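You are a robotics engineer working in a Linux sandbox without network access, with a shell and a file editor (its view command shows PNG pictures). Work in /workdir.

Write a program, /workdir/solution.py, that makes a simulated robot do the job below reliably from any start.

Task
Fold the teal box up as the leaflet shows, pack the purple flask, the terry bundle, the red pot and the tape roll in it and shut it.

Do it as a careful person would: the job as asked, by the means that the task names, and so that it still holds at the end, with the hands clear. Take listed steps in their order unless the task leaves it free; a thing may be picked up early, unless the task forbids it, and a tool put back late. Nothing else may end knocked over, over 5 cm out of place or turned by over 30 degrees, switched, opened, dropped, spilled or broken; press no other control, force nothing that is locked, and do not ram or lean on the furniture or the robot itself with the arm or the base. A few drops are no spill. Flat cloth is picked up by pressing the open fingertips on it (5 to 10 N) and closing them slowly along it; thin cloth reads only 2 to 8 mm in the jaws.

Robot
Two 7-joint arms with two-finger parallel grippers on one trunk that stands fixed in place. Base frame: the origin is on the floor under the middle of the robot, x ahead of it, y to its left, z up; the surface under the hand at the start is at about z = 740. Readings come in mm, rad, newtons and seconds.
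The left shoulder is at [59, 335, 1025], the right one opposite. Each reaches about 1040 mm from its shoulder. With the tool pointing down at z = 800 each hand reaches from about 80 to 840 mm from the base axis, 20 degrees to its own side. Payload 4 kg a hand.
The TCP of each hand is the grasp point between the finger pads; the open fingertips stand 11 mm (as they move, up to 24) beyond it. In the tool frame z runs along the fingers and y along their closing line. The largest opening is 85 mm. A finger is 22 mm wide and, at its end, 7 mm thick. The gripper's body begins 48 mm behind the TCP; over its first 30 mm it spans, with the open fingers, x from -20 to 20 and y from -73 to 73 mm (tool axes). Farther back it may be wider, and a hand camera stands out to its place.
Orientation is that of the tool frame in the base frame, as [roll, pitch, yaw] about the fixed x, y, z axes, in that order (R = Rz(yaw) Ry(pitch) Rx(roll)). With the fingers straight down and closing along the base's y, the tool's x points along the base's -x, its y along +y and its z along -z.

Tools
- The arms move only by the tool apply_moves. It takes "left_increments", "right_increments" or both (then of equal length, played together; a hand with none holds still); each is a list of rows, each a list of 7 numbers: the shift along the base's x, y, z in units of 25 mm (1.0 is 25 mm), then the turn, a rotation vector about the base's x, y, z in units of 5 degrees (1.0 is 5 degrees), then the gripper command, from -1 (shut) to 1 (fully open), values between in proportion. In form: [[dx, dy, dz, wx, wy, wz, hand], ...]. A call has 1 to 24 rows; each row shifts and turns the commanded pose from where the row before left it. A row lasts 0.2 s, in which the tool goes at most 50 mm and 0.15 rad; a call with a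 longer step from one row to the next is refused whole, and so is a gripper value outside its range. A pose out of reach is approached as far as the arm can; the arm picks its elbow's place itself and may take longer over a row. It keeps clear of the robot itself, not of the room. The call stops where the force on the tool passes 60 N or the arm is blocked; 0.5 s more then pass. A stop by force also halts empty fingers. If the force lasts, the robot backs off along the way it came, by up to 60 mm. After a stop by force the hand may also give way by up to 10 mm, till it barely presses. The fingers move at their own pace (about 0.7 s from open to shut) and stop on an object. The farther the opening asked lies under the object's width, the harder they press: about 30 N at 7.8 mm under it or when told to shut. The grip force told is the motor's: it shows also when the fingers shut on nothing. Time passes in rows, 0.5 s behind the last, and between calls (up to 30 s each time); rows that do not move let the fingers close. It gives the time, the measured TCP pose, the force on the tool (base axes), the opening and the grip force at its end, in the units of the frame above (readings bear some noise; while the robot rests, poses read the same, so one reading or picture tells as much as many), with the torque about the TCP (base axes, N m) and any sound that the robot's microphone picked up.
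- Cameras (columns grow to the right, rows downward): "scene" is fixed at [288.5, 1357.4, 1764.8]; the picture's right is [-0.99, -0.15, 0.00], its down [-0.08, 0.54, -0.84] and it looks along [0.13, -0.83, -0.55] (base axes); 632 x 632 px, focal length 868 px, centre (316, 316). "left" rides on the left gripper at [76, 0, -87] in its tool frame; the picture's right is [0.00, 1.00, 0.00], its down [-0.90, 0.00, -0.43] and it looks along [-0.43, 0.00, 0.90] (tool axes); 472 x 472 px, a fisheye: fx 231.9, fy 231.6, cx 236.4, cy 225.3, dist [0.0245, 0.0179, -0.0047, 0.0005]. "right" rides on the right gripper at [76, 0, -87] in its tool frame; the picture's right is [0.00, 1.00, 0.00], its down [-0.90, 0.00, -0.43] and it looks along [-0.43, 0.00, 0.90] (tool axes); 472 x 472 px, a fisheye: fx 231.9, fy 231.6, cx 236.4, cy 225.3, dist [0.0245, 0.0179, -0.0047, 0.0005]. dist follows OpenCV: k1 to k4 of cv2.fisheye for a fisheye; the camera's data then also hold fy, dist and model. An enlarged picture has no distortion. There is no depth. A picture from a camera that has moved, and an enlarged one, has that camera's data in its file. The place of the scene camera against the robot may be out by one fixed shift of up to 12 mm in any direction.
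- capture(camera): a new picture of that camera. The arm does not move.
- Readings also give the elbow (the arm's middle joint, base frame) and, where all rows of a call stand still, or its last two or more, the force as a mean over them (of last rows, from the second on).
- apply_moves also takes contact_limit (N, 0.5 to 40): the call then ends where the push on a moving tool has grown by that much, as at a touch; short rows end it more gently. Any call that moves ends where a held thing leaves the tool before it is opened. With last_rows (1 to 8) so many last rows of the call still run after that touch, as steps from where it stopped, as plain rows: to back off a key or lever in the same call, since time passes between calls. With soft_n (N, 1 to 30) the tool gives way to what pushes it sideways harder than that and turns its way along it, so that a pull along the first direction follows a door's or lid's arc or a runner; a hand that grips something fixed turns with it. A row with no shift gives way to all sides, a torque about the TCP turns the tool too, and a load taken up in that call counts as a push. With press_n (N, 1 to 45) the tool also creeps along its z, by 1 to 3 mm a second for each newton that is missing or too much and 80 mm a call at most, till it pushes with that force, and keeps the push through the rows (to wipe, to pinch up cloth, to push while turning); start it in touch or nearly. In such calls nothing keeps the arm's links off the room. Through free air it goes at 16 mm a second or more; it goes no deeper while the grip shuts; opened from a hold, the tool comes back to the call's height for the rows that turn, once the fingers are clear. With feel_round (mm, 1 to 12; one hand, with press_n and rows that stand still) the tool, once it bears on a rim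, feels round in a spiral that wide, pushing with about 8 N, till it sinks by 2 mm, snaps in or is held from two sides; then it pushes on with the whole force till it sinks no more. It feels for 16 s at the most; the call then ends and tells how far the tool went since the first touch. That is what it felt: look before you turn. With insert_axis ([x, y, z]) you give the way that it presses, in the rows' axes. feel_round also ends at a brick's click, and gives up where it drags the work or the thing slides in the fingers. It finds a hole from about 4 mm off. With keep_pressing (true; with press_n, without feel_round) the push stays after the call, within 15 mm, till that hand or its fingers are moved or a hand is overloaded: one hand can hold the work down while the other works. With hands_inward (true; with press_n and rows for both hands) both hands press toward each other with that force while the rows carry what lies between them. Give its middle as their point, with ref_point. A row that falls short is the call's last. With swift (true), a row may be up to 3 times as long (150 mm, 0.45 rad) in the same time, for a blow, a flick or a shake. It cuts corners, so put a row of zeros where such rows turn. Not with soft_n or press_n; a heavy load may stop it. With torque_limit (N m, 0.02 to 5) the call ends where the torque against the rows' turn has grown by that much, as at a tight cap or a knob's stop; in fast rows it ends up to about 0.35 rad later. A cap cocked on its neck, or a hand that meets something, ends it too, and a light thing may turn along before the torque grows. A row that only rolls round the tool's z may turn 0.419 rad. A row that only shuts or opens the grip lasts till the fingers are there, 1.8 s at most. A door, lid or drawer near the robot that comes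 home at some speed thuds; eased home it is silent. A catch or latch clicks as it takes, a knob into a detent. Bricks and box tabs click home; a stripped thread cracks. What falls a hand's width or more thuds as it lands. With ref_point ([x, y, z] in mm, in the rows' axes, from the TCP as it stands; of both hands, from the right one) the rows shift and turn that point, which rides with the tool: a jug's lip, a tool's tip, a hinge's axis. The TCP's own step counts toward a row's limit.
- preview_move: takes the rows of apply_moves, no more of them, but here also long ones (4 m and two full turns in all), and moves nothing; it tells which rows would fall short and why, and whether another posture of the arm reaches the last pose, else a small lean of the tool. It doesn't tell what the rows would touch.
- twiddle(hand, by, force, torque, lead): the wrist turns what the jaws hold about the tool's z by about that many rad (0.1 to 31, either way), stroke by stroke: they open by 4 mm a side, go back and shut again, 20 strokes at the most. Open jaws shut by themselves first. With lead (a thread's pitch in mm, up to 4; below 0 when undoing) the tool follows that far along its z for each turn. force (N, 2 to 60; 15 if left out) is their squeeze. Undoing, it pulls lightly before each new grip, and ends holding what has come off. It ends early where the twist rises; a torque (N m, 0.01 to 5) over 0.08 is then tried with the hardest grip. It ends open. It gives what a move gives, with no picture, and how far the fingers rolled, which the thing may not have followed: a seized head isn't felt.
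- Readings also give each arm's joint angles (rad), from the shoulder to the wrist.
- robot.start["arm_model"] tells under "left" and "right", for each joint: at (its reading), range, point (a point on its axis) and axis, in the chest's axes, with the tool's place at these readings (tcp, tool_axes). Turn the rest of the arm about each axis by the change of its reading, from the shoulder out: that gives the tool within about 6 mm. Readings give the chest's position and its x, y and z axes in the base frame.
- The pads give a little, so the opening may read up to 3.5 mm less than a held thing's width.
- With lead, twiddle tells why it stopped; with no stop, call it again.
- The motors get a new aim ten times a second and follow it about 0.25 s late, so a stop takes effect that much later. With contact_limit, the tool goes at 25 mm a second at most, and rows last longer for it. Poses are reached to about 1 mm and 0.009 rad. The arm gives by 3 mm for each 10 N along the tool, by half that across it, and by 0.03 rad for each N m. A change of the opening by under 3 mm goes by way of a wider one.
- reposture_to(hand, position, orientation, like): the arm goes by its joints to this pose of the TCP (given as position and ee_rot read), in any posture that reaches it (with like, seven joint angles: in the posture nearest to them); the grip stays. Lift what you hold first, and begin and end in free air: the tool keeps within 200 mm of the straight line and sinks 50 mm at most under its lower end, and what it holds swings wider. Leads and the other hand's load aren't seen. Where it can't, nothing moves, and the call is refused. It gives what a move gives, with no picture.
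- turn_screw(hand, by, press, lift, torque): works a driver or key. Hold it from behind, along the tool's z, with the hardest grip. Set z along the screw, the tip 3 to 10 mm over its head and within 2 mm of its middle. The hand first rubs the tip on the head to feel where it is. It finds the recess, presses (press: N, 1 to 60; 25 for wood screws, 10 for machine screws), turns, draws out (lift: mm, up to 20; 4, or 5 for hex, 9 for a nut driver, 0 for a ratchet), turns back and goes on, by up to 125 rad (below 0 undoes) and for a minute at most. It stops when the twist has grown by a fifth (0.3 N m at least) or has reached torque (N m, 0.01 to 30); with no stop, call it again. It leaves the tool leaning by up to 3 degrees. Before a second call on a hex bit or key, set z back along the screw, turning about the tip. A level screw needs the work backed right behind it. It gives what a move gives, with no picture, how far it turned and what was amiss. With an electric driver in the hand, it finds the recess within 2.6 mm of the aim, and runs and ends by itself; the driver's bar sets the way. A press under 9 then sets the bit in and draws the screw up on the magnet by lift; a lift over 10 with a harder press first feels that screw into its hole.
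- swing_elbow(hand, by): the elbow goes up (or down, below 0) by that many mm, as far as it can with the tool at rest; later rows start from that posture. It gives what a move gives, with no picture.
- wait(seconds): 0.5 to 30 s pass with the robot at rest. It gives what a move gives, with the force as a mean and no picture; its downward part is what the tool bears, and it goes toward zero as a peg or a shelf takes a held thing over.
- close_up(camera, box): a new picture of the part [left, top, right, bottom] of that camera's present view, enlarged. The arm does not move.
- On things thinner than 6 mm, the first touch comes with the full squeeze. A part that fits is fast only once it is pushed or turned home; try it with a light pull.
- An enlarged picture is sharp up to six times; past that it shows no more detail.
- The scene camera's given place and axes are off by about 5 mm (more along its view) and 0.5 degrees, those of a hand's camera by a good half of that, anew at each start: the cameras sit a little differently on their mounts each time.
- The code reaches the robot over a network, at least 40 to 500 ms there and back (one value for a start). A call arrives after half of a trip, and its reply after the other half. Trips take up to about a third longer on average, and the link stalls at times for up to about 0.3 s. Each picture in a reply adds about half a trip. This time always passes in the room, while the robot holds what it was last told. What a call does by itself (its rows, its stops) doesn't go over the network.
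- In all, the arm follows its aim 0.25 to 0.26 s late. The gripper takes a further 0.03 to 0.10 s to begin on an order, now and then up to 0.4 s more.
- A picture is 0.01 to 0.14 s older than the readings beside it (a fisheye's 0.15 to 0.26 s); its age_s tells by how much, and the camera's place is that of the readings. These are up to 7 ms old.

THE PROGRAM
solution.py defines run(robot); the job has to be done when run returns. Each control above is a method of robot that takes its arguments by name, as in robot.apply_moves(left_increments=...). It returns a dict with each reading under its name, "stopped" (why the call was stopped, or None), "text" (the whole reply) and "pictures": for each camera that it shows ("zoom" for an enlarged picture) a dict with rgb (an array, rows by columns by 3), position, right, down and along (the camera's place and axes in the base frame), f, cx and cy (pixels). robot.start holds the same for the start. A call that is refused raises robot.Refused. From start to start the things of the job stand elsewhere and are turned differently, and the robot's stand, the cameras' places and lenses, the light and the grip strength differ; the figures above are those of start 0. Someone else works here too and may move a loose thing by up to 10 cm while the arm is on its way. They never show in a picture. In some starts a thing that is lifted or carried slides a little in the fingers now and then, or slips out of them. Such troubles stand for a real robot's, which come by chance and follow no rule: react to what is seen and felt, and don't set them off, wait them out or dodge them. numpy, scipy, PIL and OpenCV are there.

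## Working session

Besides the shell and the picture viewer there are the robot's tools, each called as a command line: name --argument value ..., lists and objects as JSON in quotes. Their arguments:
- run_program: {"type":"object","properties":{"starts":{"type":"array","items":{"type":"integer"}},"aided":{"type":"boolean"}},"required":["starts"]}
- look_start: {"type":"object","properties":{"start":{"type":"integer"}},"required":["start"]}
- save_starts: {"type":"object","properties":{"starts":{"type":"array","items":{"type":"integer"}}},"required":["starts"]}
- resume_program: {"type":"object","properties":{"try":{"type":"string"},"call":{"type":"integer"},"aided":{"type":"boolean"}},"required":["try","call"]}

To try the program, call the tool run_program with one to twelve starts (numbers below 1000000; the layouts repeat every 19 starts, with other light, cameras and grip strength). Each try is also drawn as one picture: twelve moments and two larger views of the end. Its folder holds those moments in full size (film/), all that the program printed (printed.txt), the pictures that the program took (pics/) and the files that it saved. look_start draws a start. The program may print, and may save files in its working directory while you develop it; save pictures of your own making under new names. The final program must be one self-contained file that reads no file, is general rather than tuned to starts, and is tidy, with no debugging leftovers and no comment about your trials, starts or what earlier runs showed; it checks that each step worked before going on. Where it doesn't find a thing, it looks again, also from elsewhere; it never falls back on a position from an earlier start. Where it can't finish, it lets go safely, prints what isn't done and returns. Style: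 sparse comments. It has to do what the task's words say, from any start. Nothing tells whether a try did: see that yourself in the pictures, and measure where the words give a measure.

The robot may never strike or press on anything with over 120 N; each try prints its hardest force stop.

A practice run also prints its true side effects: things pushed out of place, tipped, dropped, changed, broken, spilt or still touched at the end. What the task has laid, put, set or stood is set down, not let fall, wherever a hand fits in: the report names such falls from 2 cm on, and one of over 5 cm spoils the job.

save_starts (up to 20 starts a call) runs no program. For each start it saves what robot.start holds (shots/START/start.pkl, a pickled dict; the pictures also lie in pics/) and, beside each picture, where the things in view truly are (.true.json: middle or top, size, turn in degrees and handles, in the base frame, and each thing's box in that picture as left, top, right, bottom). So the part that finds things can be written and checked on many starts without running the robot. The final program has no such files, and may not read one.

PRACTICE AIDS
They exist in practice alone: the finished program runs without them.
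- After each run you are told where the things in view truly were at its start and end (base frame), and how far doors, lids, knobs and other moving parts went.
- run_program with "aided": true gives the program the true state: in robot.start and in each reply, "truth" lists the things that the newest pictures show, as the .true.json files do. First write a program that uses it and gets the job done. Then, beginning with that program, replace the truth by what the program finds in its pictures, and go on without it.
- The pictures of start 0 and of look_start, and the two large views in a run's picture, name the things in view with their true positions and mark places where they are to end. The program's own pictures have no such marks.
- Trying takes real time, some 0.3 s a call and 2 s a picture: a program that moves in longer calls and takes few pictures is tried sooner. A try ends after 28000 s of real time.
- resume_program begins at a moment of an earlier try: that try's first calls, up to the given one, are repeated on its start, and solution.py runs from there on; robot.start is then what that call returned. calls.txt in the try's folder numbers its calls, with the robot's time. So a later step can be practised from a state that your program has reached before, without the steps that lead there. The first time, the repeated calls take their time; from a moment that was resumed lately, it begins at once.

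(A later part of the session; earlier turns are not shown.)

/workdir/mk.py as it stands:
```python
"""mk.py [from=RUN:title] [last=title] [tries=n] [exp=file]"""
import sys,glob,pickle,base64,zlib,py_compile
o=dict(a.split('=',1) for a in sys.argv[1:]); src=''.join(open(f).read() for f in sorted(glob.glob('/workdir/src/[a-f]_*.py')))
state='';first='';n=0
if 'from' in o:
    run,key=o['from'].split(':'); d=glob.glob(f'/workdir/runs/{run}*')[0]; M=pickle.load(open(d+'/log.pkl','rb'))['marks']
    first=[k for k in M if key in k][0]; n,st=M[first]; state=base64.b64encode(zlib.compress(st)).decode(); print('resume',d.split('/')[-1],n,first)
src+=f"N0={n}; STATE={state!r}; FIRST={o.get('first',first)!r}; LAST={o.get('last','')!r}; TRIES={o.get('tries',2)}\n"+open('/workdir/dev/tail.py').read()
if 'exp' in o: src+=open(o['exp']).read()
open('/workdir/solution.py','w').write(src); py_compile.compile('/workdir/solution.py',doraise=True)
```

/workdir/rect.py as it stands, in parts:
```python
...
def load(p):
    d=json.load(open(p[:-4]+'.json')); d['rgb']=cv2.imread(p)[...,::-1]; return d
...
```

resume_program --try "029_start3" --call 9 --aided true

```text
start 3: the program ran to its end; ended at 286 s after 154 calls; force stops 0; side effects: none; picture: runs/030_start3/film.png
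truly, at the start (base frame, mm): teal box middle [550.0, -269.0, 741.0], turned 138.0 degrees; purple flask middle [682.0, 113.0, 753.0], turned 28.0 degrees; teal box inside top [549.0, -270.0, 743.0], turned 138.0 degrees; terry bundle middle [544.0, 75.0, 754.0], turned 12.0 degrees; red pot middle [562.0, -18.0, 752.0], turned 38.0 degrees; tape roll middle [432.0, 130.0, 749.0], turned -147.0 degrees; teal box back wall middle [473.0, -354.0, 741.0], turned to -0.0 degrees (shut 90.0, open 0.0); teal box right back ear middle [392.0, -280.0, 741.0], turned to 0.0 degrees (shut 90.0, open 0.0); teal box right side middle [468.0, -195.0, 741.0], turned to 0.0 degrees (shut 90.0, open 0.0); teal box lid middle [399.0, -435.0, 741.0], turned to -0.0 degrees (shut 90.0, open 0.0); teal box right lid wing middle [323.0, -371.0, 741.0], turned to 0.0 degrees (shut 90.0, open 0.0); teal box left back ear middle [554.0, -427.0, 741.0], turned to 0.0 degrees (shut 90.0, open 0.0); teal box left side middle [631.0, -342.0, 741.0], turned to -0.0 degrees (shut 90.0, open 0.0); teal box front wall middle [627.0, -184.0, 741.0], turned to -0.0 degrees (shut 90.0, open 0.0); teal box right front ear middle [546.0, -110.0, 741.0], turned to -0.0 degrees (shut 90.0, open 0.0); teal box left lid wing middle [471.0, -504.0, 741.0], turned to 0.0 degrees (shut 90.0, open 0.0)
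truly, at the end (base frame, mm): teal box middle [475.0, -197.0, 742.0], turned 171.0 degrees; purple flask middle [682.0, 113.0, 753.0], turned 28.0 degrees; teal box inside top [475.0, -199.0, 743.0], turned 171.0 degrees; terry bundle middle [544.0, 75.0, 754.0], turned 12.0 degrees; red pot middle [451.0, 270.0, 752.0], turned 38.0 degrees; tape roll middle [432.0, 130.0, 749.0], turned -147.0 degrees; teal box lid middle [441.0, -419.0, 741.0], turned to 0.0 degrees (shut 90.0, open 0.0); teal box right lid wing middle [342.0, -407.0, 742.0], turned to 0.6 degrees (shut 90.0, open 0.0); teal box left lid wing middle [538.0, -437.0, 742.0], turned to 0.4 degrees (shut 90.0, open 0.0); teal box back wall middle [457.0, -311.0, 742.0], turned to -0.0 degrees (shut 90.0, open 0.0); teal box lid flap middle [425.0, -523.0, 742.0], turned to 0.2 degrees (shut 90.0, open 0.0); teal box inner wall middle [501.0, -27.0, 742.0], turned to -0.0 degrees (shut 90.0, open 0.0); teal box wall top middle [497.0, -55.0, 742.0], turned to -0.0 degrees (shut 90.0, open 0.0); teal box right back ear middle [349.0, -293.0, 742.0], turned to 0.2 degrees (shut 90.0, open 0.0); teal box left back ear middle [566.0, -327.0, 742.0], turned to 0.2 degrees (shut 90.0, open 0.0); teal box front wall middle [492.0, -84.0, 742.0], turned to 0.0 degrees (shut 90.0, open 0.0)
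truly, parts that move: teal box back wall turns from 90 (shut) to 0 (open) degrees: -0 at the start, -0 to -0 on the way, -0 at the end; teal box right back ear turns from 90 (shut) to 0 (open) degrees: 0 at the start, 0 to 0.3 on the way, 0.2 at the end; teal box right side turns from 90 (shut) to 0 (open) degrees: 0 at the start, 0 to 0.4 on the way, 0.3 at the end; teal box lid turns from 90 (shut) to 0 (open) degrees: -0 at the start, -0 to -0 on the way, 0 at the end; teal box right lid wing turns from 90 (shut) to 0 (open) degrees: 0 at the start, 0 to 0.7 on the way, 0.6 at the end; teal box left back ear turns from 90 (shut) to 0 (open) degrees: 0 at the start, 0 to 0.2 on the way, 0.2 at the end; teal box left side turns from 90 (shut) to 0 (open) degrees: -0 at the start, -0 to 0.2 on the way, 0.2 at the end; teal box front wall turns from 90 (shut) to 0 (open) degrees: -0 at the start, -0 to -0 on the way, 0 at the end
fold the near side @9 t0
   drag [-92 40 46] got [-29 14 14] at [521 -254 -28]
   drag [-63 59 24] got [-37 47 14] at [484 -207 -14]
   drag [-26 12 10] got [-8 8 4] at [476 -200 -10]
   drag [-18 5 6] got [-1 2 1] at [475 -198 -9]
   drag [-17 3 5] got [0 0 0] at [476 -198 -9]
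   drag [-18 3 5] got [-0 -0 0] at [475 -198 -9]
  TROUBLE there is no room to work in @ 92 fold [788, 746]
   @97 est s-=2
   drag [-18 2 5] got [-0 -0 -0] at [475 -197 -9]
   drag [-17 2 5] got [-0 0 0] at [475 -197 -9]
   drag [-17 2 5] got [-0 0 0] at [475 -197 -9]
   drag [-17 2 5] got [0 -0 -0] at [475 -197 -9]
   drag [-17 2 5] got [-0 0 0] at [475 -197 -9]
   drag [-17 2 5] got [-0 0 0] at [475 -197 -9]
  TROUBLE there is no room to work in @ 163 fold [788, 746]
end 163 285.0
```

```bash
cd /workdir; cat > lg.py <<'E'
import pickle,sys,glob,numpy as np
d=glob.glob(f'runs/{sys.argv[1]}*')[0]; L=pickle.load(open(d+'/log.pkl','rb'))['log']
f=lambda v:'['+' '.join(f'{x:.1f}' for x in v)+']'
for l in L:
    if int(sys.argv[2])<=l['n']<=int(sys.argv[3]):
        r=l['r']
        if l['call']=='capture': print(l['n'],'capture',l['cam']); continue
        print(l['n'],r['t'],*[f"{h[0]}{f(np.array(r[h+'_position'])-[0,0,740])} F{f(r[h+'_ft_force'])} w{r[h+'_opening']} g{r[h+'_grasp_force']}" for h in ('left','right')],r['stopped'] or '',*[k+str(r[k]) for k in r if 'reach' in k or 'heard' in k])
E
python3 lg.py 030 26 72
```

```text
26 47.7 l[566.0 -238.7 29.4] F[0.8 0.2 0.2] w0.0 g30.3 r[404.5 -428.3 32.7] F[0.6 0.0 0.3] w0.0 g30.5 
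27 52.6 l[485.9 -200.8 24.3] F[5.1 -1.9 12.4] w0.0 g30.6 r[446.5 -455.7 26.7] F[-3.6 -0.5 6.4] w0.0 g31.1 
28 54.6 l[485.4 -200.9 39.9] F[-0.3 0.4 -0.3] w0.0 g30.3 r[446.7 -455.6 26.7] F[-2.8 -0.4 7.8] w0.0 g30.8 
29 56.1 l[485.0 -200.7 150.1] F[-0.3 0.4 -0.6] w0.0 g30.5 r[446.7 -455.6 26.7] F[-2.7 -0.4 7.2] w0.0 g30.8 
30 57.2 l[485.1 -201.1 149.6] F[0.5 -0.9 0.9] w0.0 g30.4 r[446.4 -455.0 40.0] F[0.3 0.7 -1.0] w0.0 g30.2 
31 58.9 l[485.1 -201.1 149.7] F[0.2 -0.7 -0.4] w0.0 g30.2 r[447.9 -455.8 153.9] F[0.1 0.0 0.3] w0.0 g30.2 
32 61.6 l[469.5 41.0 184.0] F[-0.2 0.6 0.2] w0.0 g30.7 r[447.3 -454.8 153.4] F[-0.5 -0.7 -0.3] w0.0 g30.9 
33 62.8 l[469.5 40.8 183.8] F[-0.1 -0.7 -0.5] w0.0 g30.5 r[447.3 -454.8 153.4] F[0.1 1.2 0.2] w0.0 g30.7 
34 capture right
35 capture left
36 64.6 l[469.5 40.8 183.9] F[-0.1 0.4 0.3] w0.0 g30.8 r[447.3 -454.8 153.4] F[0.3 0.1 0.3] w0.0 g30.4 
37 70.0 l[532.8 -226.4 150.8] F[0.3 0.3 -0.1] w0.0 g30.5 r[418.1 -449.6 153.6] F[-0.1 0.6 -0.1] w0.0 g30.4 
38 71.5 l[531.2 -226.0 30.9] F[0.3 0.1 0.0] w0.0 g30.3 r[418.1 -450.4 33.6] F[-0.5 -0.2 0.6] w0.0 g30.1 
39 76.5 l[449.0 -152.6 25.2] F[5.0 -2.5 10.8] w0.0 g30.4 r[443.7 -409.5 26.5] F[-3.0 -3.1 8.5] w0.0 g30.2 
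40 77.5 l[448.7 -152.8 41.3] F[-1.2 -0.8 0.3] w0.0 g30.5 r[443.8 -409.3 26.5] F[-2.4 -2.3 9.4] w0.0 g30.6 
41 79.9 l[448.4 -153.3 150.2] F[0.4 -0.7 0.4] w0.0 g30.7 r[443.8 -409.3 26.5] F[-2.6 -3.0 9.1] w0.0 g30.8 
42 81.0 l[448.7 -153.3 150.3] F[-0.4 -0.3 0.7] w0.0 g30.1 r[443.3 -409.6 39.6] F[-0.2 -0.2 0.3] w0.0 g30.3 
43 82.6 l[448.8 -153.4 150.0] F[0.3 0.6 -0.3] w0.0 g30.3 r[443.2 -409.3 154.2] F[0.2 -1.0 0.1] w0.0 g30.8 
44 84.9 l[471.4 40.0 184.6] F[0.8 -0.3 -0.3] w0.0 g30.4 r[443.4 -409.1 154.0] F[-0.6 0.6 -0.6] w0.0 g30.4 
45 86.1 l[471.4 39.8 184.6] F[-0.4 0.4 -0.5] w0.0 g30.4 r[443.3 -409.1 153.9] F[-0.5 -0.1 0.2] w0.0 g30.6 
46 capture right
47 capture left
48 88.1 l[471.4 39.8 184.7] F[0.3 -0.1 -0.8] w0.0 g30.1 r[443.3 -409.1 153.9] F[0.6 0.8 -0.9] w0.0 g30.0 
49 92.9 l[487.8 -174.8 153.2] F[0.0 0.8 1.1] w0.0 g30.4 r[431.2 -420.1 153.6] F[-0.1 -0.7 -0.4] w0.0 g30.8 
50 94.4 l[487.9 -176.5 33.7] F[0.5 -0.8 -0.5] w0.0 g30.6 r[430.9 -420.3 34.0] F[0.1 -0.9 0.2] w0.0 g31.2 
51 97.7 l[455.7 -159.7 26.3] F[4.4 -1.2 10.8] w0.0 g30.9 r[442.5 -414.0 26.5] F[-3.7 -1.4 7.9] w0.0 g30.7 
52 98.9 l[454.1 -160.1 40.3] F[-0.3 -0.4 0.1] w0.0 g30.6 r[442.7 -413.8 26.5] F[-2.3 -2.8 7.4] w0.0 g30.2 
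53 101.3 l[454.7 -159.6 153.0] F[0.1 0.3 0.4] w0.0 g30.8 r[442.8 -413.8 26.5] F[-2.9 -2.1 7.3] w0.0 g30.7 
54 102.4 l[454.0 -160.2 152.6] F[0.3 0.6 -0.4] w0.0 g30.5 r[442.3 -414.0 40.4] F[0.0 0.4 0.3] w0.0 g30.7 
55 103.9 l[454.2 -160.4 152.5] F[0.1 -0.1 -0.3] w0.0 g30.5 r[442.7 -413.9 154.5] F[0.8 -0.1 -0.3] w0.0 g30.3 
56 106.2 l[468.2 39.4 184.4] F[0.2 -0.8 -0.5] w0.0 g30.9 r[442.8 -413.9 154.0] F[-0.3 0.2 0.2] w0.0 g30.7 
57 107.4 l[468.1 39.1 184.1] F[0.3 -0.1 0.7] w0.0 g30.9 r[442.8 -414.0 154.0] F[-0.7 0.1 -0.5] w0.0 g30.6 
58 capture right
59 capture left
60 112.4 l[479.5 -166.1 152.8] F[0.5 -0.3 -0.2] w0.0 g30.5 r[438.7 -415.8 152.8] F[-0.1 -0.7 0.5] w0.0 g30.7 
61 113.9 l[480.3 -166.4 34.1] F[0.3 -0.6 0.9] w0.0 g31.2 r[439.3 -415.1 32.2] F[0.0 0.4 0.2] w0.0 g31.0 
62 117.2 l[458.9 -159.5 26.7] F[5.8 -0.5 8.7] w0.0 g30.2 r[440.7 -414.3 26.5] F[-4.5 -2.1 10.5] w0.0 g30.7 
63 118.3 l[458.5 -157.8 41.1] F[-0.1 0.0 -0.1] w0.0 g30.9 r[441.2 -414.1 26.5] F[-4.7 -2.2 9.6] w0.0 g31.0 
64 120.6 l[460.0 -158.9 151.6] F[-1.0 -0.3 0.4] w0.0 g30.5 r[441.3 -414.0 26.4] F[-4.0 -1.2 10.0] w0.0 g30.5 
65 121.8 l[460.2 -158.9 151.6] F[-0.3 0.4 0.5] w0.0 g30.5 r[441.8 -414.1 40.3] F[0.0 0.3 -0.6] w0.0 g30.3 
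66 123.4 l[460.2 -158.9 151.5] F[0.6 0.5 -0.3] w0.0 g30.7 r[441.9 -413.7 153.3] F[0.9 -0.1 -0.5] w0.0 g30.8 
67 125.8 l[469.8 40.6 184.0] F[-0.2 0.7 -0.1] w0.0 g30.1 r[442.0 -413.5 153.1] F[0.2 -0.4 0.5] w0.0 g30.0 
68 126.9 l[469.9 40.4 184.0] F[-0.8 0.2 0.0] w0.0 g30.6 r[441.9 -413.6 153.1] F[0.2 -0.9 -0.1] w0.0 g30.7 
69 capture right
70 capture left
71 131.1 l[478.9 -165.4 153.0] F[-1.3 -0.2 0.2] w0.0 g30.6 r[441.6 -415.0 153.8] F[0.4 -0.5 0.1] w0.0 g30.2 
72 132.6 l[477.9 -166.0 33.7] F[0.6 0.8 0.5] w0.0 g30.4 r[441.0 -414.6 33.5] F[-0.2 -0.3 -1.0] w0.0 g30.4 
```

```bash
cd /workdir && ls && wc -l src/*.py dev/tail.py mk.py && cat src/a_geo.py src/b_see.py
```

```text
__pycache__
dev
fitc.py
flat.pkl
geo.py
kin.py
last.sh
lg.py
mk.py
mk.sh
mont.py
pics
rect.py
runs
shots
solution.py
src
start0
t2.py
t3.py
t4.py
t5.py
t_flat.py
  102 src/a_geo.py
  159 src/b_see.py
   83 src/c_room.py
  135 src/d_arms.py
  109 src/e_plan.py
  496 src/f_job.py
   88 dev/tail.py
   10 mk.py
 1182 total
"""Fold the teal mailer box, pack four things in it and shut it.

Lengths are in mm and angles in degrees. The box frame has u across the blank
(away from the robot), v toward the front wall and z up from the table.
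"""
import cv2
import numpy as np
from scipy.optimize import least_squares
from scipy.spatial.transform import Rotation

TABLE = 740.
Z = np.array([0., 0., 1.])
HANDS = ('left', 'right')


class Trouble(Exception):
    """A step did not go as it should."""


def ray(angle):
    return np.array([np.cos(np.radians(angle)), np.sin(np.radians(angle))])


def spin(axis, angle):
    return cv2.Rodrigues(np.asarray(axis, float) * np.radians(angle))[0]


def to_base(place, points):
    """Points of a frame lying on the table at (x, y, yaw), in the base frame."""
    return np.asarray(points, float) @ spin(Z, place[2]).T + [place[0], place[1], TABLE]


def from_base(place, points):
    return (np.asarray(points, float) - [place[0], place[1], TABLE]) @ spin(Z, place[2])


def along(corners, step):
    """Points round a closed outline, at most `step` apart."""
    corners = np.array(corners, float)
    return np.vstack([np.linspace(a, b, int(np.linalg.norm(b - a) // step) + 1, endpoint=False)
                      for a, b in zip(corners, np.roll(corners, -1, 0))])


def blank_panels():
    """name: (parent, point on the hinge, direction away from it, outline), as the blank lies flat."""
    def both(half):
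        return half + [(-u, v) for u, v in half[::-1]]

    panels = {
        'base': (None, (0, 0), (0, 1), both([(84, -89), (84, 89)])),
        'front': ('base', (0, 89), (0, 1), both([(84, 89), (84, 140.3)])),
        'top': ('front', (0, 140.3), (0, 1), both([(80.5, 140.3), (80.5, 147)])),
        'inner': ('top', (0, 147), (0, 1), both([(80.5, 147), (78, 195), (62, 195), (60, 198), (32, 198), (30, 195)])),
        'back': ('base', (0, -89), (0, -1), both([(84, -140), (84, -89)])),
        'lid': ('back', (0, -140), (0, -1), both([(79.5, -308), (79.5, -140)])),
        'flap': ('lid', (0, -308), (0, -1), both([(63, -351), (75, -308)])),
    }
    wing = [(79.5, -146.5), (86.5, -147.5), (96.5, -154.5), (109.5, -171.5), (122, -192), (122, -285), (79.5, -302)]
    ear = [(86.5, 86), (133.2, 86), (133.2, 126), (123, 145), (86.5, 145)]
    for su in (-1, 1):
        side = [(84, -86), (135, -86), (135, 86), (84, 86)]
        panels['side', su] = ('base', (84 * su, 0), (su, 0), np.multiply(side, (su, 1)))
        panels['wing', su] = ('lid', (79.5 * su, 0), (su, 0), np.multiply(wing, (su, 1)))
        for sv in (-1, 1):
            panels['ear', su, sv] = (('side', su), (0, 86 * sv), (0, sv), np.multiply(ear, (su, sv)))
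    return {name: (parent, np.r_[hinge, 1.5], np.r_[out, 0.], np.insert(along(outline, 7), 2, 1.5, axis=1))
            for name, (parent, hinge, out, outline) in panels.items()}


PANELS = blank_panels()


def panel_frames(place, folds):
    frames = {None: (spin(Z, place[2]), np.array([place[0], place[1], TABLE]))}
    for name, (parent, hinge, out, _) in PANELS.items():
        turn, shift = frames[parent]
        fold = spin((out[1], -out[0], 0), folds.get(name, 0.))
        frames[name] = (turn @ fold, shift + turn @ (hinge - fold @ hinge))
    return frames


def thing_shapes():
    """name: (length, width, height, convex parts), with the origin under the place to grip."""
    def block(x0, x1, half, z0, z1, bevel):
        return np.array([(x + sx * bevel * (k != 0), sy * (half - bevel * (k != 1)), z + sz * bevel * (k != 2))
                         for x, sx in ((x0, 1), (x1, -1)) for sy in (-1, 1) for z, sz in ((z0, 1), (z1, -1))
                         for k in range(3)])

    def drum(radius, height):
        return np.array([(*radius * ray(a), z) for a in range(0, 360, 20) for z in (0, height)])

    return {
        'purple flask': (88, 36, 26, [block(-36, 34, 18, 0, 26, 3), block(34, 52, 10, 3, 23, 3)]),
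        'terry bundle': (80, 36, 28, [block(-40, 40, 18, 0, 28, 6)]),
        'red pot': (43, 43, 24, [drum(21.5, 24)]),
        'tape roll': (50, 50, 19, [drum(25, 19)]),
    }


THINGS = thing_shapes()


# ---------------------------------------------------------------- seeing

def chroma(rgb):
    logs = np.log(rgb + 6)
    return logs[..., 0] - logs[..., 1], logs[..., 1] - logs[..., 2]


class Camera:
    """What is learnt about a hand's camera: the error of its mount and the colour it gives the table."""

    def __init__(self, picture):
        self.error = np.zeros(6)
        rgb = cv2.blur(picture['rgb'].astype(np.float32), (5, 5))
        red, yellow = chroma(rgb)
        wood = (red + yellow > .25) & (yellow < .6) & (red > 0) & (rgb[..., 1] > 45)
        self.wood = np.median(red[wood]), np.median(yellow[wood])


class View:
    """A hand camera's picture, with its colours measured against the table's."""

    def __init__(self, camera, picture):
        self.error, self.picture = camera.error, picture
        self.axes = np.array([picture[k] for k in ('right', 'down', 'along')], float)
        rgb = cv2.GaussianBlur(picture['rgb'].astype(np.float32), (0, 0), .7)
        self.light = rgb.mean(2)
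        self.red, self.yellow = np.array(chroma(rgb)) - np.reshape(camera.wood, (2, 1, 1))
        self.teal = (self.red < -.55) & (self.yellow > -.4) & (self.light > 15)
        self.table = (np.hypot(self.red, self.yellow) < .14) & (self.light > 22)
        # Zero on wood and on dark things alike, so that half its height marks the card's edge.
        self.card = rgb[..., 1] - rgb[..., 0] * np.exp(-camera.wood[0])
        self.votes = cv2.resize(self.teal.astype(np.float32) - self.table, None, fx=.5, fy=.5,
                                interpolation=cv2.INTER_AREA)

    @property
    def eye(self):
        return self.picture['position'] + self.error[:3] @ self.axes

    def project(self, points):
        c = self.picture
        d = (points - self.eye) @ self.axes.T @ spin(self.error[3:], 1)
        r = np.hypot(d[..., 0], d[..., 1]) + 1e-9
        t = np.minimum(np.arctan2(r, d[..., 2]), 1.6)
        t = t * np.polyval([*c['dist'][::-1], 1], t * t)
        return d[..., :2] * (t / r)[..., None] * (c['f'], c['fy']) + (c['cx'] - .5, c['cy'] - .5)

    @staticmethod
    def sample(image, pixels):
        pixels = pixels.astype(np.float32)
        return cv2.remap(image.astype(np.float32), pixels[..., 0], pixels[..., 1], cv2.INTER_LINEAR)

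    def paint(self, outlines, scale=1.):
        mask = np.zeros(np.int32(np.multiply(self.light.shape, scale)), np.uint8)
        for outline in outlines:
            cv2.fillPoly(mask, [np.int32(((outline + .5) * scale - .5) * 16)], 1, shift=4)
        return mask

    def faces(self, frames):
        """The outline of the face that each panel turns to the camera, flat and in the picture."""
        flat, placed = {}, []
        for name, (_, hinge, _, outline) in PANELS.items():
            turn, shift = frames[name]
            flat[name] = outline + 1.5 * Z * np.sign((self.eye - turn @ hinge - shift) @ turn[:, 2])
            placed.append(flat[name] @ turn.T + shift)
        ends = np.cumsum([len(p) for p in placed])[:-1]
        return flat, np.split(self.project(np.vstack(placed)), ends)

    def agreement(self, frames):
        """Teal less wood inside the box's silhouette."""
        return float((self.paint(self.faces(frames)[1], .5) * self.votes).sum())

    def edges(self, frames, reach):
        """Where the silhouette is found along its normals: (panel, points, pixels, normals)."""
        flat, outlines = self.faces(frames)
        mask = self.paint(outlines)
        steps = np.arange(-reach - 3, reach + 7.1, .5)
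        found = []
        for (name, points), line in zip(flat.items(), outlines):
            ahead = np.roll(line, -1, 0)
            middle, run = (line + ahead) / 2, ahead - line
            normal = run[:, ::-1] * (1, -1) / (np.linalg.norm(run, axis=1)[:, None] + 1e-9)
            normal *= np.sign(cv2.contourArea(line.astype(np.float32), True))
            clear = self.sample(mask, middle[:, None] + normal[:, None] * np.array([[2.5], [6.]])).max(1) < .1
            across = middle[:, None] + normal[:, None] * steps[:, None]
            teal, table, card = (self.sample(image, across) for image in (self.teal, self.table, self.card))
            hits = []
            for i in np.flatnonzero(clear):
                ends = [k for k in np.flatnonzero((teal[i, :-1] > .5) & (teal[i, 1:] <= .5))
                        if 6 <= k < len(steps) - 14 and teal[i, k - 6:k].min() > .5
                        and table[i, k + 4:k + 14].mean() > .5]
                if ends:
                    k = min(ends, key=lambda k: abs(steps[k]))
                    level = card[i, k - 6:k + 7] / card[i, k - 6:k - 3].mean()
                    offset = steps[k - 6] - .25 + .5 * np.clip(2 * level - .5, 0, 1).sum()
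                    hits.append((i, offset))
            if hits:
                i, offset = np.array(hits).T
                i = i.astype(int)
                found.append((name, (points + np.roll(points, -1, 0))[i] / 2,
                              middle[i] + normal[i] * offset[:, None], normal[i]))
        return found


def climb(score, start, step, rounds=4):
    """Pattern search for the highest score, halving the steps each round."""
    best, top = np.array(start, float), score(start)
    moves = np.vstack([np.diag(step), -np.diag(step)])
    for _ in range(rounds):
        for _ in range(12):
            scores = [score(best + m) for m in moves]
            if max(scores) <= top:
                break
            best, top = best + moves[np.argmax(scores)], max(scores)
        moves = moves / 2
    return best, top


def search_box(views, folds, round_about, span):
    def score(place):
        frames = panel_frames(place, folds)
        return sum(view.agreement(frames) for view in views)

    grid = np.stack(np.meshgrid(*(np.linspace(-s, s, 5) for s in span)), -1).reshape(-1, 3) + round_about
    seeds = sorted(grid, key=score)[-3:]
    return max((climb(score, seed, (24, 24, 8)) for seed in seeds), key=lambda found: found[1])[0]


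def fit_box(views, place, folds, loose=(), errors=()):
    """Fit the box's place, its `loose` folds and the camera `errors` (in place) to the silhouettes.

    Returns the place, the folds, the place's standard deviations and the number of edge points that agree.
    """
    def unpack(x):
        for error, value in zip(errors, x[3 + len(loose):].reshape(-1, 6)):
            error[:] = value
        return panel_frames(x[:3], {**folds, **dict(zip(loose, x[3:]))})

    def misses(x, edges):
        frames = unpack(x)
        out = [np.zeros(0)]
        for view, found in zip(views, edges):
            if found:
                points = np.vstack([p @ frames[name][0].T + frames[name][1] for name, p, _, _ in found])
                pixels, normals = (np.vstack([f[k] for f in found]) for k in (2, 3))
                out.append(((view.project(points) - pixels) * normals).sum(1))
        return np.concatenate(out)

    prior = np.r_[place, [folds.get(name, 0.) for name in loose], np.zeros(6 * len(errors))]
    slack = np.r_[10, 10, 5, [8] * len(loose), [2, 2, 2, .25, .25, .25] * len(errors)]
    x = np.r_[prior[:3 + len(loose)], np.ravel(errors)]
    for reach in (12, 7, 4, 3, 3):
        edges = [view.edges(unpack(x), reach) for view in views]
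        weight = 1 / np.hypot(1, misses(x, edges) * 5 / reach)
        fit = least_squares(lambda x: np.r_[misses(x, edges) * weight, (x - prior) / slack], x, max_nfev=4)
        x = fit.x
    spread = np.sqrt(np.diag(np.linalg.inv(fit.jac.T @ fit.jac))[:3])
    return x[:3], {**folds, **dict(zip(loose, x[3:]))}, spread, int((abs(misses(x, edges)) < 1.2).sum())
```

```bash
cd /workdir && cat src/c_room.py src/d_arms.py src/e_plan.py
```

```text
GRID = np.stack(np.meshgrid(np.arange(120., 1000., 3.), np.arange(-720., 680., 3.), [TABLE], indexing='ij'), -1)[:, :, 0]


def from_above(view, image, height=0.):
    return view.sample(image, view.project(GRID + height * Z))


def thing_colour(view, name):
    """The pixels of a thing's own colour, and the least share of its silhouette that they fill."""
    red, yellow = view.red, view.yellow
    colour, share = {
        'purple flask': ((yellow < -.45) & (red > -.2), .15),
        'terry bundle': ((yellow < -.39) & (red < -.7), .25),
        'red pot': ((red > .2) & (yellow < .4), .07),
        'tape roll': ((yellow > .22) & (red < .2), .3),
    }[name]
    return colour & (view.light > 30), share


def find_thing(views, name, floor=0., near=None):
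    """Where a thing lies, as (x, y, yaw), or None if it isn't plainly seen."""
    length, width, height, parts = THINGS[name]
    colours, shares = zip(*(thing_colour(view, name) for view in views))
    votes = [np.select([colour, view.table | view.teal, view.light > 110], [1., -1., .3]).astype(np.float32)
             for view, colour in zip(views, colours)]

    def masks(place):
        for view in views:
            outlines = [view.project(to_base(place, part + floor * Z)).astype(np.float32) for part in parts]
            yield view.paint([cv2.convexHull(outline)[:, 0] for outline in outlines])

    def score(place):
        return sum(float((mask * vote).sum()) for mask, vote in zip(masks(place), votes))

    if near is None:
        seen = sum(from_above(view, colour, floor + height / 2) for view, colour in zip(views, colours))
        near = GRID.reshape(-1, 3)[cv2.GaussianBlur(seen, (0, 0), length / 9).argmax()]
    seeds = [(near[0], near[1], yaw) for yaw in (range(0, 360, 45) if length > width else [0])]
    place = max((climb(score, seed, (8, 8, 16), 2) for seed in seeds), key=lambda found: found[1])[0]
    place = climb(score, place, (2, 2, 4), 3)[0]
    for mask, colour, vote in zip(masks(place), colours, votes):
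        inside = mask > 0
        if inside.sum() > 100 and colour[inside].mean() > shares[0] and (vote[inside] < 0).mean() < .36:
            return place
    return None


def find_table_edge(views, beyond):
    """The x at which the smooth table gives way to the floor, coming from x = `beyond` toward the robot."""
    rough, count = 0., 0.
    for view in views:
        plain = (np.hypot(view.red, view.yellow) < .22) & (view.light > 12)
        plain = cv2.erode(from_above(view, plain), np.ones((5, 5))) > .9
        look = from_above(view, np.log(view.light + 1) - view.red - view.yellow)
        rough = rough + (plain * (abs(np.gradient(look, axis=0)) > .035)).sum(1)
        count = count + plain.sum(1)
    xs = GRID[:, 0, 0]
    edges = xs[(xs < beyond) & (count > 100) & (rough > .35 * count)]
    return edges.max() - 5 if len(edges) else None


def find_leaflet(views, beyond):
    """The leaflet's foot as (middle, direction away from the robot, half its length), or None."""
    paper = sum(from_above(view, (view.red + view.yellow < -.2) & (view.red > -.4)
                           & (view.light > .8 * np.median(view.light[view.table])), 3) for view in views) > .5
    paper &= GRID[..., 0] > beyond
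    paper = cv2.morphologyEx(paper.astype(np.uint8), cv2.MORPH_OPEN, np.ones((3, 3)))
    _, labels, stats, _ = cv2.connectedComponentsWithStats(paper)
    paper = (paper > 0) & (stats[labels, cv2.CC_STAT_AREA] > 600)
    columns = np.flatnonzero(paper.any(0))
    front = GRID[paper.argmax(0)[columns], columns, :2]
    front = front[(front[:, 0] < 880) & (front[:, 1] < 330)]
    if len(front) < 40:
        return None
    lines = [(angle, depth) for angle in np.arange(-30, 30.5, .5) for depth in (front @ ray(angle))[::4]]
    angle, depth = max(lines, key=lambda line: (abs(front @ ray(line[0]) - line[1]) < 3).sum())
    run = front[abs(front @ ray(angle) - depth) < 4] @ ray(angle + 90)
    if len(run) < 40:
        return None
    half = max(np.ptp(run) / 2, 420 - np.ptp(run) / 2)
    return depth * ray(angle) + (run.max() + run.min()) / 2 * ray(angle + 90), angle, half


# ---------------------------------------------------------------- moving

ORIGIN = (0., 0., 0.)
ROLL_RANGE = {'left': (-205, 135), 'right': (-135, 205)}
WRIST_BEHIND_TIP = 333.


def pose(u, v, z, az, lean=(0, 0), w=0, push=(0, 0, 0)):
    """A hand's pose: its fingertips, the side its camera is on, its lean, its opening, and the push (N) it gives."""
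    return np.array([u, v, z, az, *lean, w, *push], float)


def raised(p, z):
    return np.r_[p[:2], z, p[3:7], 0, 0, 0]


def tool_axes(p):
    return spin((-p[5], p[4], 0), 1) @ spin(Z, p[3]) @ np.diag([1., -1., -1.])


def aside(p, y):
    """The pose shifted along the closing line of its fingers."""
    return np.r_[p[:3] + y * tool_axes(p)[:, 1], p[3:]]


def tip_length(w):
    return np.sqrt(57.5 ** 2 - (w / 2 - 5.7) ** 2) - 33


def hand_points(p):
    """Corners of the fingers, the knuckles, the body and the camera."""
    half = p[6] / 2
    corners = [(11, half + 7, 0), (-11, half + 7, 0), (11, half + 18, -22), (-11, half + 18, -22),
               (20, min(half + 32, 73), -51), (-20, min(half + 32, 73), -51), (100, 25, -95), (-58, 65, -100)]
    return np.array([(x, y * s, z) for x, y, z in corners for s in (-1, 1)]) @ tool_axes(p).T + p[:3]


class Arms:
    """Moves the hands through poses that are given in a frame lying on the table."""

    def __init__(self, robot):
        self.robot, self.now, self.model = robot, robot.start, robot.start['arm_model']
        self.clicks = 0
        self.aim = {hand: np.r_[0, 0, 0, az, 0, 0, min(self.opening(hand), 85.)] for hand, az in zip(HANDS, (-180, 180))}
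        self.shoulder = {hand: np.add(self.model[hand]['point'][1], self.now['chest position']) for hand in HANDS}
        for hand in HANDS:
            self.resync(hand)

    def note(self, reply):
        self.now = reply
        self.clicks += str(reply.get('heard', '')).count('click')

    def wait(self, seconds):
        self.note(self.robot.wait(seconds=seconds))

    def opening(self, hand):
        return self.now[hand + '_opening']

    def force(self, hand, place=ORIGIN):
        return np.array(self.now.get(hand + '_mean force', self.now[hand + '_ft_force'])) @ spin(Z, place[2])

    def measured(self, hand):
        axes = Rotation.from_euler('xyz', self.now[hand + '_ee_rot']).as_matrix()
        az, w = self.aim[hand][[3, 6]]
        up = -axes[:, 2]
        lean = up[:2] * np.degrees(1 / np.sinc(np.arccos(min(up[2], 1.)) / np.pi))
        x = spin((-lean[1], lean[0], 0), -1) @ axes[:, 0]
        az += (np.degrees(np.arctan2(x[1], x[0])) - az + 180) % 360 - 180
        return np.r_[self.now[hand + '_position'] + axes[:, 2] * tip_length(w), az, lean, w]

    def resync(self, hand):
        self.aim[hand] = self.measured(hand)

    def where(self, hand, place=ORIGIN):
        """The measured fingertips with the commanded turn and opening."""
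        aim = self.aim[hand]
        lean = np.r_[aim[4:6], 0] @ spin(Z, place[2])
        return pose(*from_base(place, self.measured(hand)[:3]), aim[3] - place[2], lean[:2], aim[6])

    def give(self, hand):
        """How far the fingertips give way for each newton, in the arm's present posture."""
        model, tip = self.model[hand], self.measured(hand)
        turn, shift, levers = np.eye(3), np.array(self.now['chest position'], float), []
        for axis, point, zero, angle in zip(model['axis'], model['point'], model['at'], self.now[hand + '_joint angles']):
            levers.append(np.cross(turn @ axis, tip[:3] - turn @ point - shift))
            joint = spin(axis, np.degrees(angle - zero))
            turn, shift = turn @ joint, shift + turn @ (point - joint @ point)
        levers, z = np.array(levers), tool_axes(tip)[:, 2]
        return levers.T @ levers / 1e6 + .18 * np.eye(3) + .12 * np.outer(z, z)

    def move(self, place, step=30., still=0, touch=None, **ways):
        """Play each named hand's poses, then `still` rows at rest. With `touch` (N), tells whether it touched."""
        def tcp(p):
            axes = tool_axes(p)
            return p[:3] - axes[:, 2] * tip_length(p[6]), axes

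        turn, goals = spin(Z, place[2]), {}
        for hand, way in ways.items():
            give = self.give(hand) @ turn
            goals[hand] = [np.r_[to_base(place, p[:3]) + give @ p[7:], p[3] + place[2], turn[:2, :2] @ p[4:6], p[6]]
                           for p in np.atleast_2d(way)]
        paths = {hand: [self.aim[hand]] for hand in ways}
        for i in range(max(map(len, goals.values())) + still):
            legs = {hand: (paths[hand][-1], way[min(i, len(way) - 1)]) for hand, way in goals.items()}
            count = max(max(np.linalg.norm(tcp(b)[0] - tcp(a)[0]) / step, np.linalg.norm(b[3:6] - a[3:6]) / 7.5)
                        for a, b in legs.values())
            for hand, (a, b) in legs.items():
                paths[hand] += list(np.linspace(a, b, max(int(np.ceil(count - 1e-6)), 1) + 1)[1:])
        rows = {}
        for hand, path in paths.items():
            tcps = [tcp(p) for p in path]
            rows[hand] = [np.r_[(b[0] - a[0]) / 25, Rotation.from_matrix(b[1] @ a[1].T).as_rotvec(degrees=True) / 5,
                                np.clip(p[6] / 42.5 - 1, -1, 1)].round(5).tolist()
                          for a, b, p in zip(tcps, tcps[1:], path[1:])]
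        total = min(map(len, rows.values()))
        for first in range(0, total, 24):
            options = {hand + '_increments': rows[hand][first:first + 24] for hand in ways}
            if touch:
                options['contact_limit'] = touch
            try:
                self.note(self.robot.apply_moves(**options))
            except self.robot.Refused as refusal:
                raise Trouble(f'a move was refused: {refusal}')
            for hand in ways:
                self.aim[hand] = paths[hand][min(first + 24, total)]
            halt = self.now['stopped'] or next((key for key in self.now if 'out of reach' in key), None)
            if halt:
                for hand in ways:
                    self.resync(hand)
                if touch and self.now['stopped']:
                    return True
                raise Trouble(halt)
        return False


# ---------------------------------------------------------------- where the box has to lie

class Crease:
    """A flat panel that the right fingers lift by its edge while the left ones hold the blank down."""

    def __init__(self, hinge, out, width, holder, overfold, dwell, least):
        self.hinge, self.out, self.width = np.array(hinge, float), np.array(out, float), width
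        self.holder, self.overfold, self.dwell, self.least = holder, overfold, dwell, least
        self.az = np.degrees(np.arctan2(out[1], out[0]))

    def finger(self, reach, z, inward=0., upward=0.):
        """The right hand with the face of its shut fingers `reach` from the hinge."""
        return pose(*(self.hinge + self.out * (reach + 11)), z, self.az, push=(*(-inward * self.out), upward))


CREASES = {
    ('side', -1): Crease((-84, 40), (-1, 0), 51, pose(46, 40, 3, 0, (8, 20)), 148, 12, 78),
    ('side', 1): Crease((84, 40), (1, 0), 51, pose(-46, 40, 3, -180, (-8, 20)), 148, 12, 78),
    ('wing', -1): Crease((-79.5, -230), (-1, 0), 42.5, pose(28, -230, 4.5, 0, (-3, 33)), 165, 3, 86),
    ('wing', 1): Crease((79.5, -230), (1, 0), 42.5, pose(-28, -230, 4.5, -180, (-10, 33)), 165, 3, 86),
    'flap': Crease((0, -308), (0, -1), 43, pose(0, -185, 4, -180, (-8, 28)), 130, 1, 55),
}
BACK_HOLD = pose(0, -35, 3, -90, (0, -15))
FRONT_HOLD = pose(0, 40, 3, -180, (0, 20))
STEP_POSES = {
    **{name: [('left', crease.holder), ('right', crease.finger(crease.width + 6, 0)), ('right', crease.finger(-40, 15))]
       for name, crease in CREASES.items()},
    'back ears': [('left', FRONT_HOLD)] + [('right', pose(u, -141, 11, -90, (0, -8), 10)) for u in (-130, 130)],
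    'front ears': [('right', BACK_HOLD)] + [('left', pose(u, v, 11, 90, (0, 8), 10))
                                            for u, v in ((-130, 141), (130, 141), (80, 62))],
    'front wall': [('left', pose(0, 212, 0, 90)), ('left', pose(0, 60, 48, 90)), ('left', pose(55, 86, 24, 0, (10, 0)))],
    'lid': [('right', pose(0, -320, 20, 180, (0, -25), 36)), ('left', pose(40, -50, 5, -90, w=50))],
}
BEFORE_LATCH = [('side', -1), ('side', 1), 'back ears', 'front ears', 'front wall']
AFTER_LATCH = [('wing', -1), ('wing', 1), 'flap', 'lid']
PLACES = np.stack(np.meshgrid(np.arange(320., 640, 6), np.arange(-280., 61, 17), np.arange(-24., 17, 4)), -1).reshape(-1, 3)


def carry(places, points):
    """Box points in the base frame, for many places at once."""
    points = np.atleast_2d(points)
    flat = (points[:, 0] + 1j * points[:, 1]) * np.exp(1j * np.radians(places[:, 2:])) + places[:, :1] + 1j * places[:, 1:2]
    return np.stack([flat.real, flat.imag, 0 * flat.real + points[:, 2] + TABLE], -1)


def discs(name, place):
    """Centres and radius of the discs that cover a thing."""
    length, width = THINGS[name][:2]
    if length == width:
        return np.array([place[:2]]), width / 2
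    return place[:2] + np.outer([-1, 0, 1], ray(place[2])) * (length - width + 8) / 2, width / 2 + 4


def crowding(step, places, name, spot):
    """The gap between a thing and the ground that a step needs."""
    zones = ((160, -385, 160), (82, 0, 230)) if step in BEFORE_LATCH else ((160, -385, -140), (105, -140, 125))
    centres, radius = discs(name, spot)
    local = (centres @ [1, 1j] - places[:, :1] - 1j * places[:, 1:2]) * np.exp(-1j * np.radians(places[:, 2:]))
    gaps = [np.hypot(np.maximum(abs(local.real) - half, 0), local.imag - np.clip(local.imag, back, front))
            for half, back, front in zones]
    return np.min(gaps, axis=(0, 2)) - radius


class Room:
    """The table's near edge, the leaflet and the shoulders, and the margins that they leave."""

    def __init__(self, edge, leaflet, shoulder):
        self.edge, self.leaflet, self.shoulder = edge, leaflet, shoulder

    def leaflet_gap(self, points):
        middle, angle, half = self.leaflet
        flat = points[..., :2] - middle
        return np.maximum(.72 * (points[..., 2] - TABLE) - flat @ ray(angle), abs(flat @ ray(angle + 90)) - half - 5).min(-1)

    def stretch(self, hand, places, p):
        wrist = carry(places, p[:3] - WRIST_BEHIND_TIP * tool_axes(p)[:, 2])[:, 0]
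        return np.linalg.norm(wrist - self.shoulder[hand], axis=1)

    def pose_margin(self, hand, places, p):
        stretch = self.stretch(hand, places, p)
        return np.min([718 - stretch, stretch - 250, self.leaflet_gap(carry(places, hand_points(p))) - 5], axis=0)

    def margin(self, step, places, folds):
        frames = panel_frames(ORIGIN, folds)
        card = np.vstack([panel[3][::4] @ frames[name][0].T + frames[name][1] for name, panel in PANELS.items()])
        resting = [(-84, 89, 0), (-84, -89, 0), (-55, -300, 0)]
        margins = [self.pose_margin(hand, places, p) for hand, p in STEP_POSES[step]]
        margins += [self.leaflet_gap(carry(places, card - TABLE * Z)) - 8, carry(places, resting)[..., 0].min(1) - self.edge - 10]
        if step in CREASES:
            # The fingers must come down clearly on the table or clearly off it.
            crease = CREASES[step]
            rim = carry(places, np.r_[crease.hinge + crease.out * (crease.width + 5), 0])[:, 0, 0]
            margins.append(abs(rim - self.edge) - 13)
        return np.min(margins, axis=0)

    def best_place(self, step, place, folds, things):
        """Where this step, and if possible the following ones, has most room."""
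        group = BEFORE_LATCH if step in BEFORE_LATCH else AFTER_LATCH
        cost = -4 * np.minimum(self.margin(step, PLACES, folds), 10)
        for later in group[group.index(step):]:
            cost -= 1.5 * np.clip(self.margin(later, PLACES, folds), -12, 12)
            if later in CREASES:
                cost += .06 * np.maximum(self.stretch('left', PLACES, CREASES[later].holder) - 560, 0)
        for name, spot in things.items():
            cost += 25 * (crowding(step, PLACES, name, spot) < 14)
        cost += .02 * np.hypot(*(PLACES[:, :2] - place[:2]).T) + .1 * abs(PLACES[:, 2] - place[2]) + .15 * abs(PLACES[:, 2] + 4)
        return PLACES[cost.argmin()]
```

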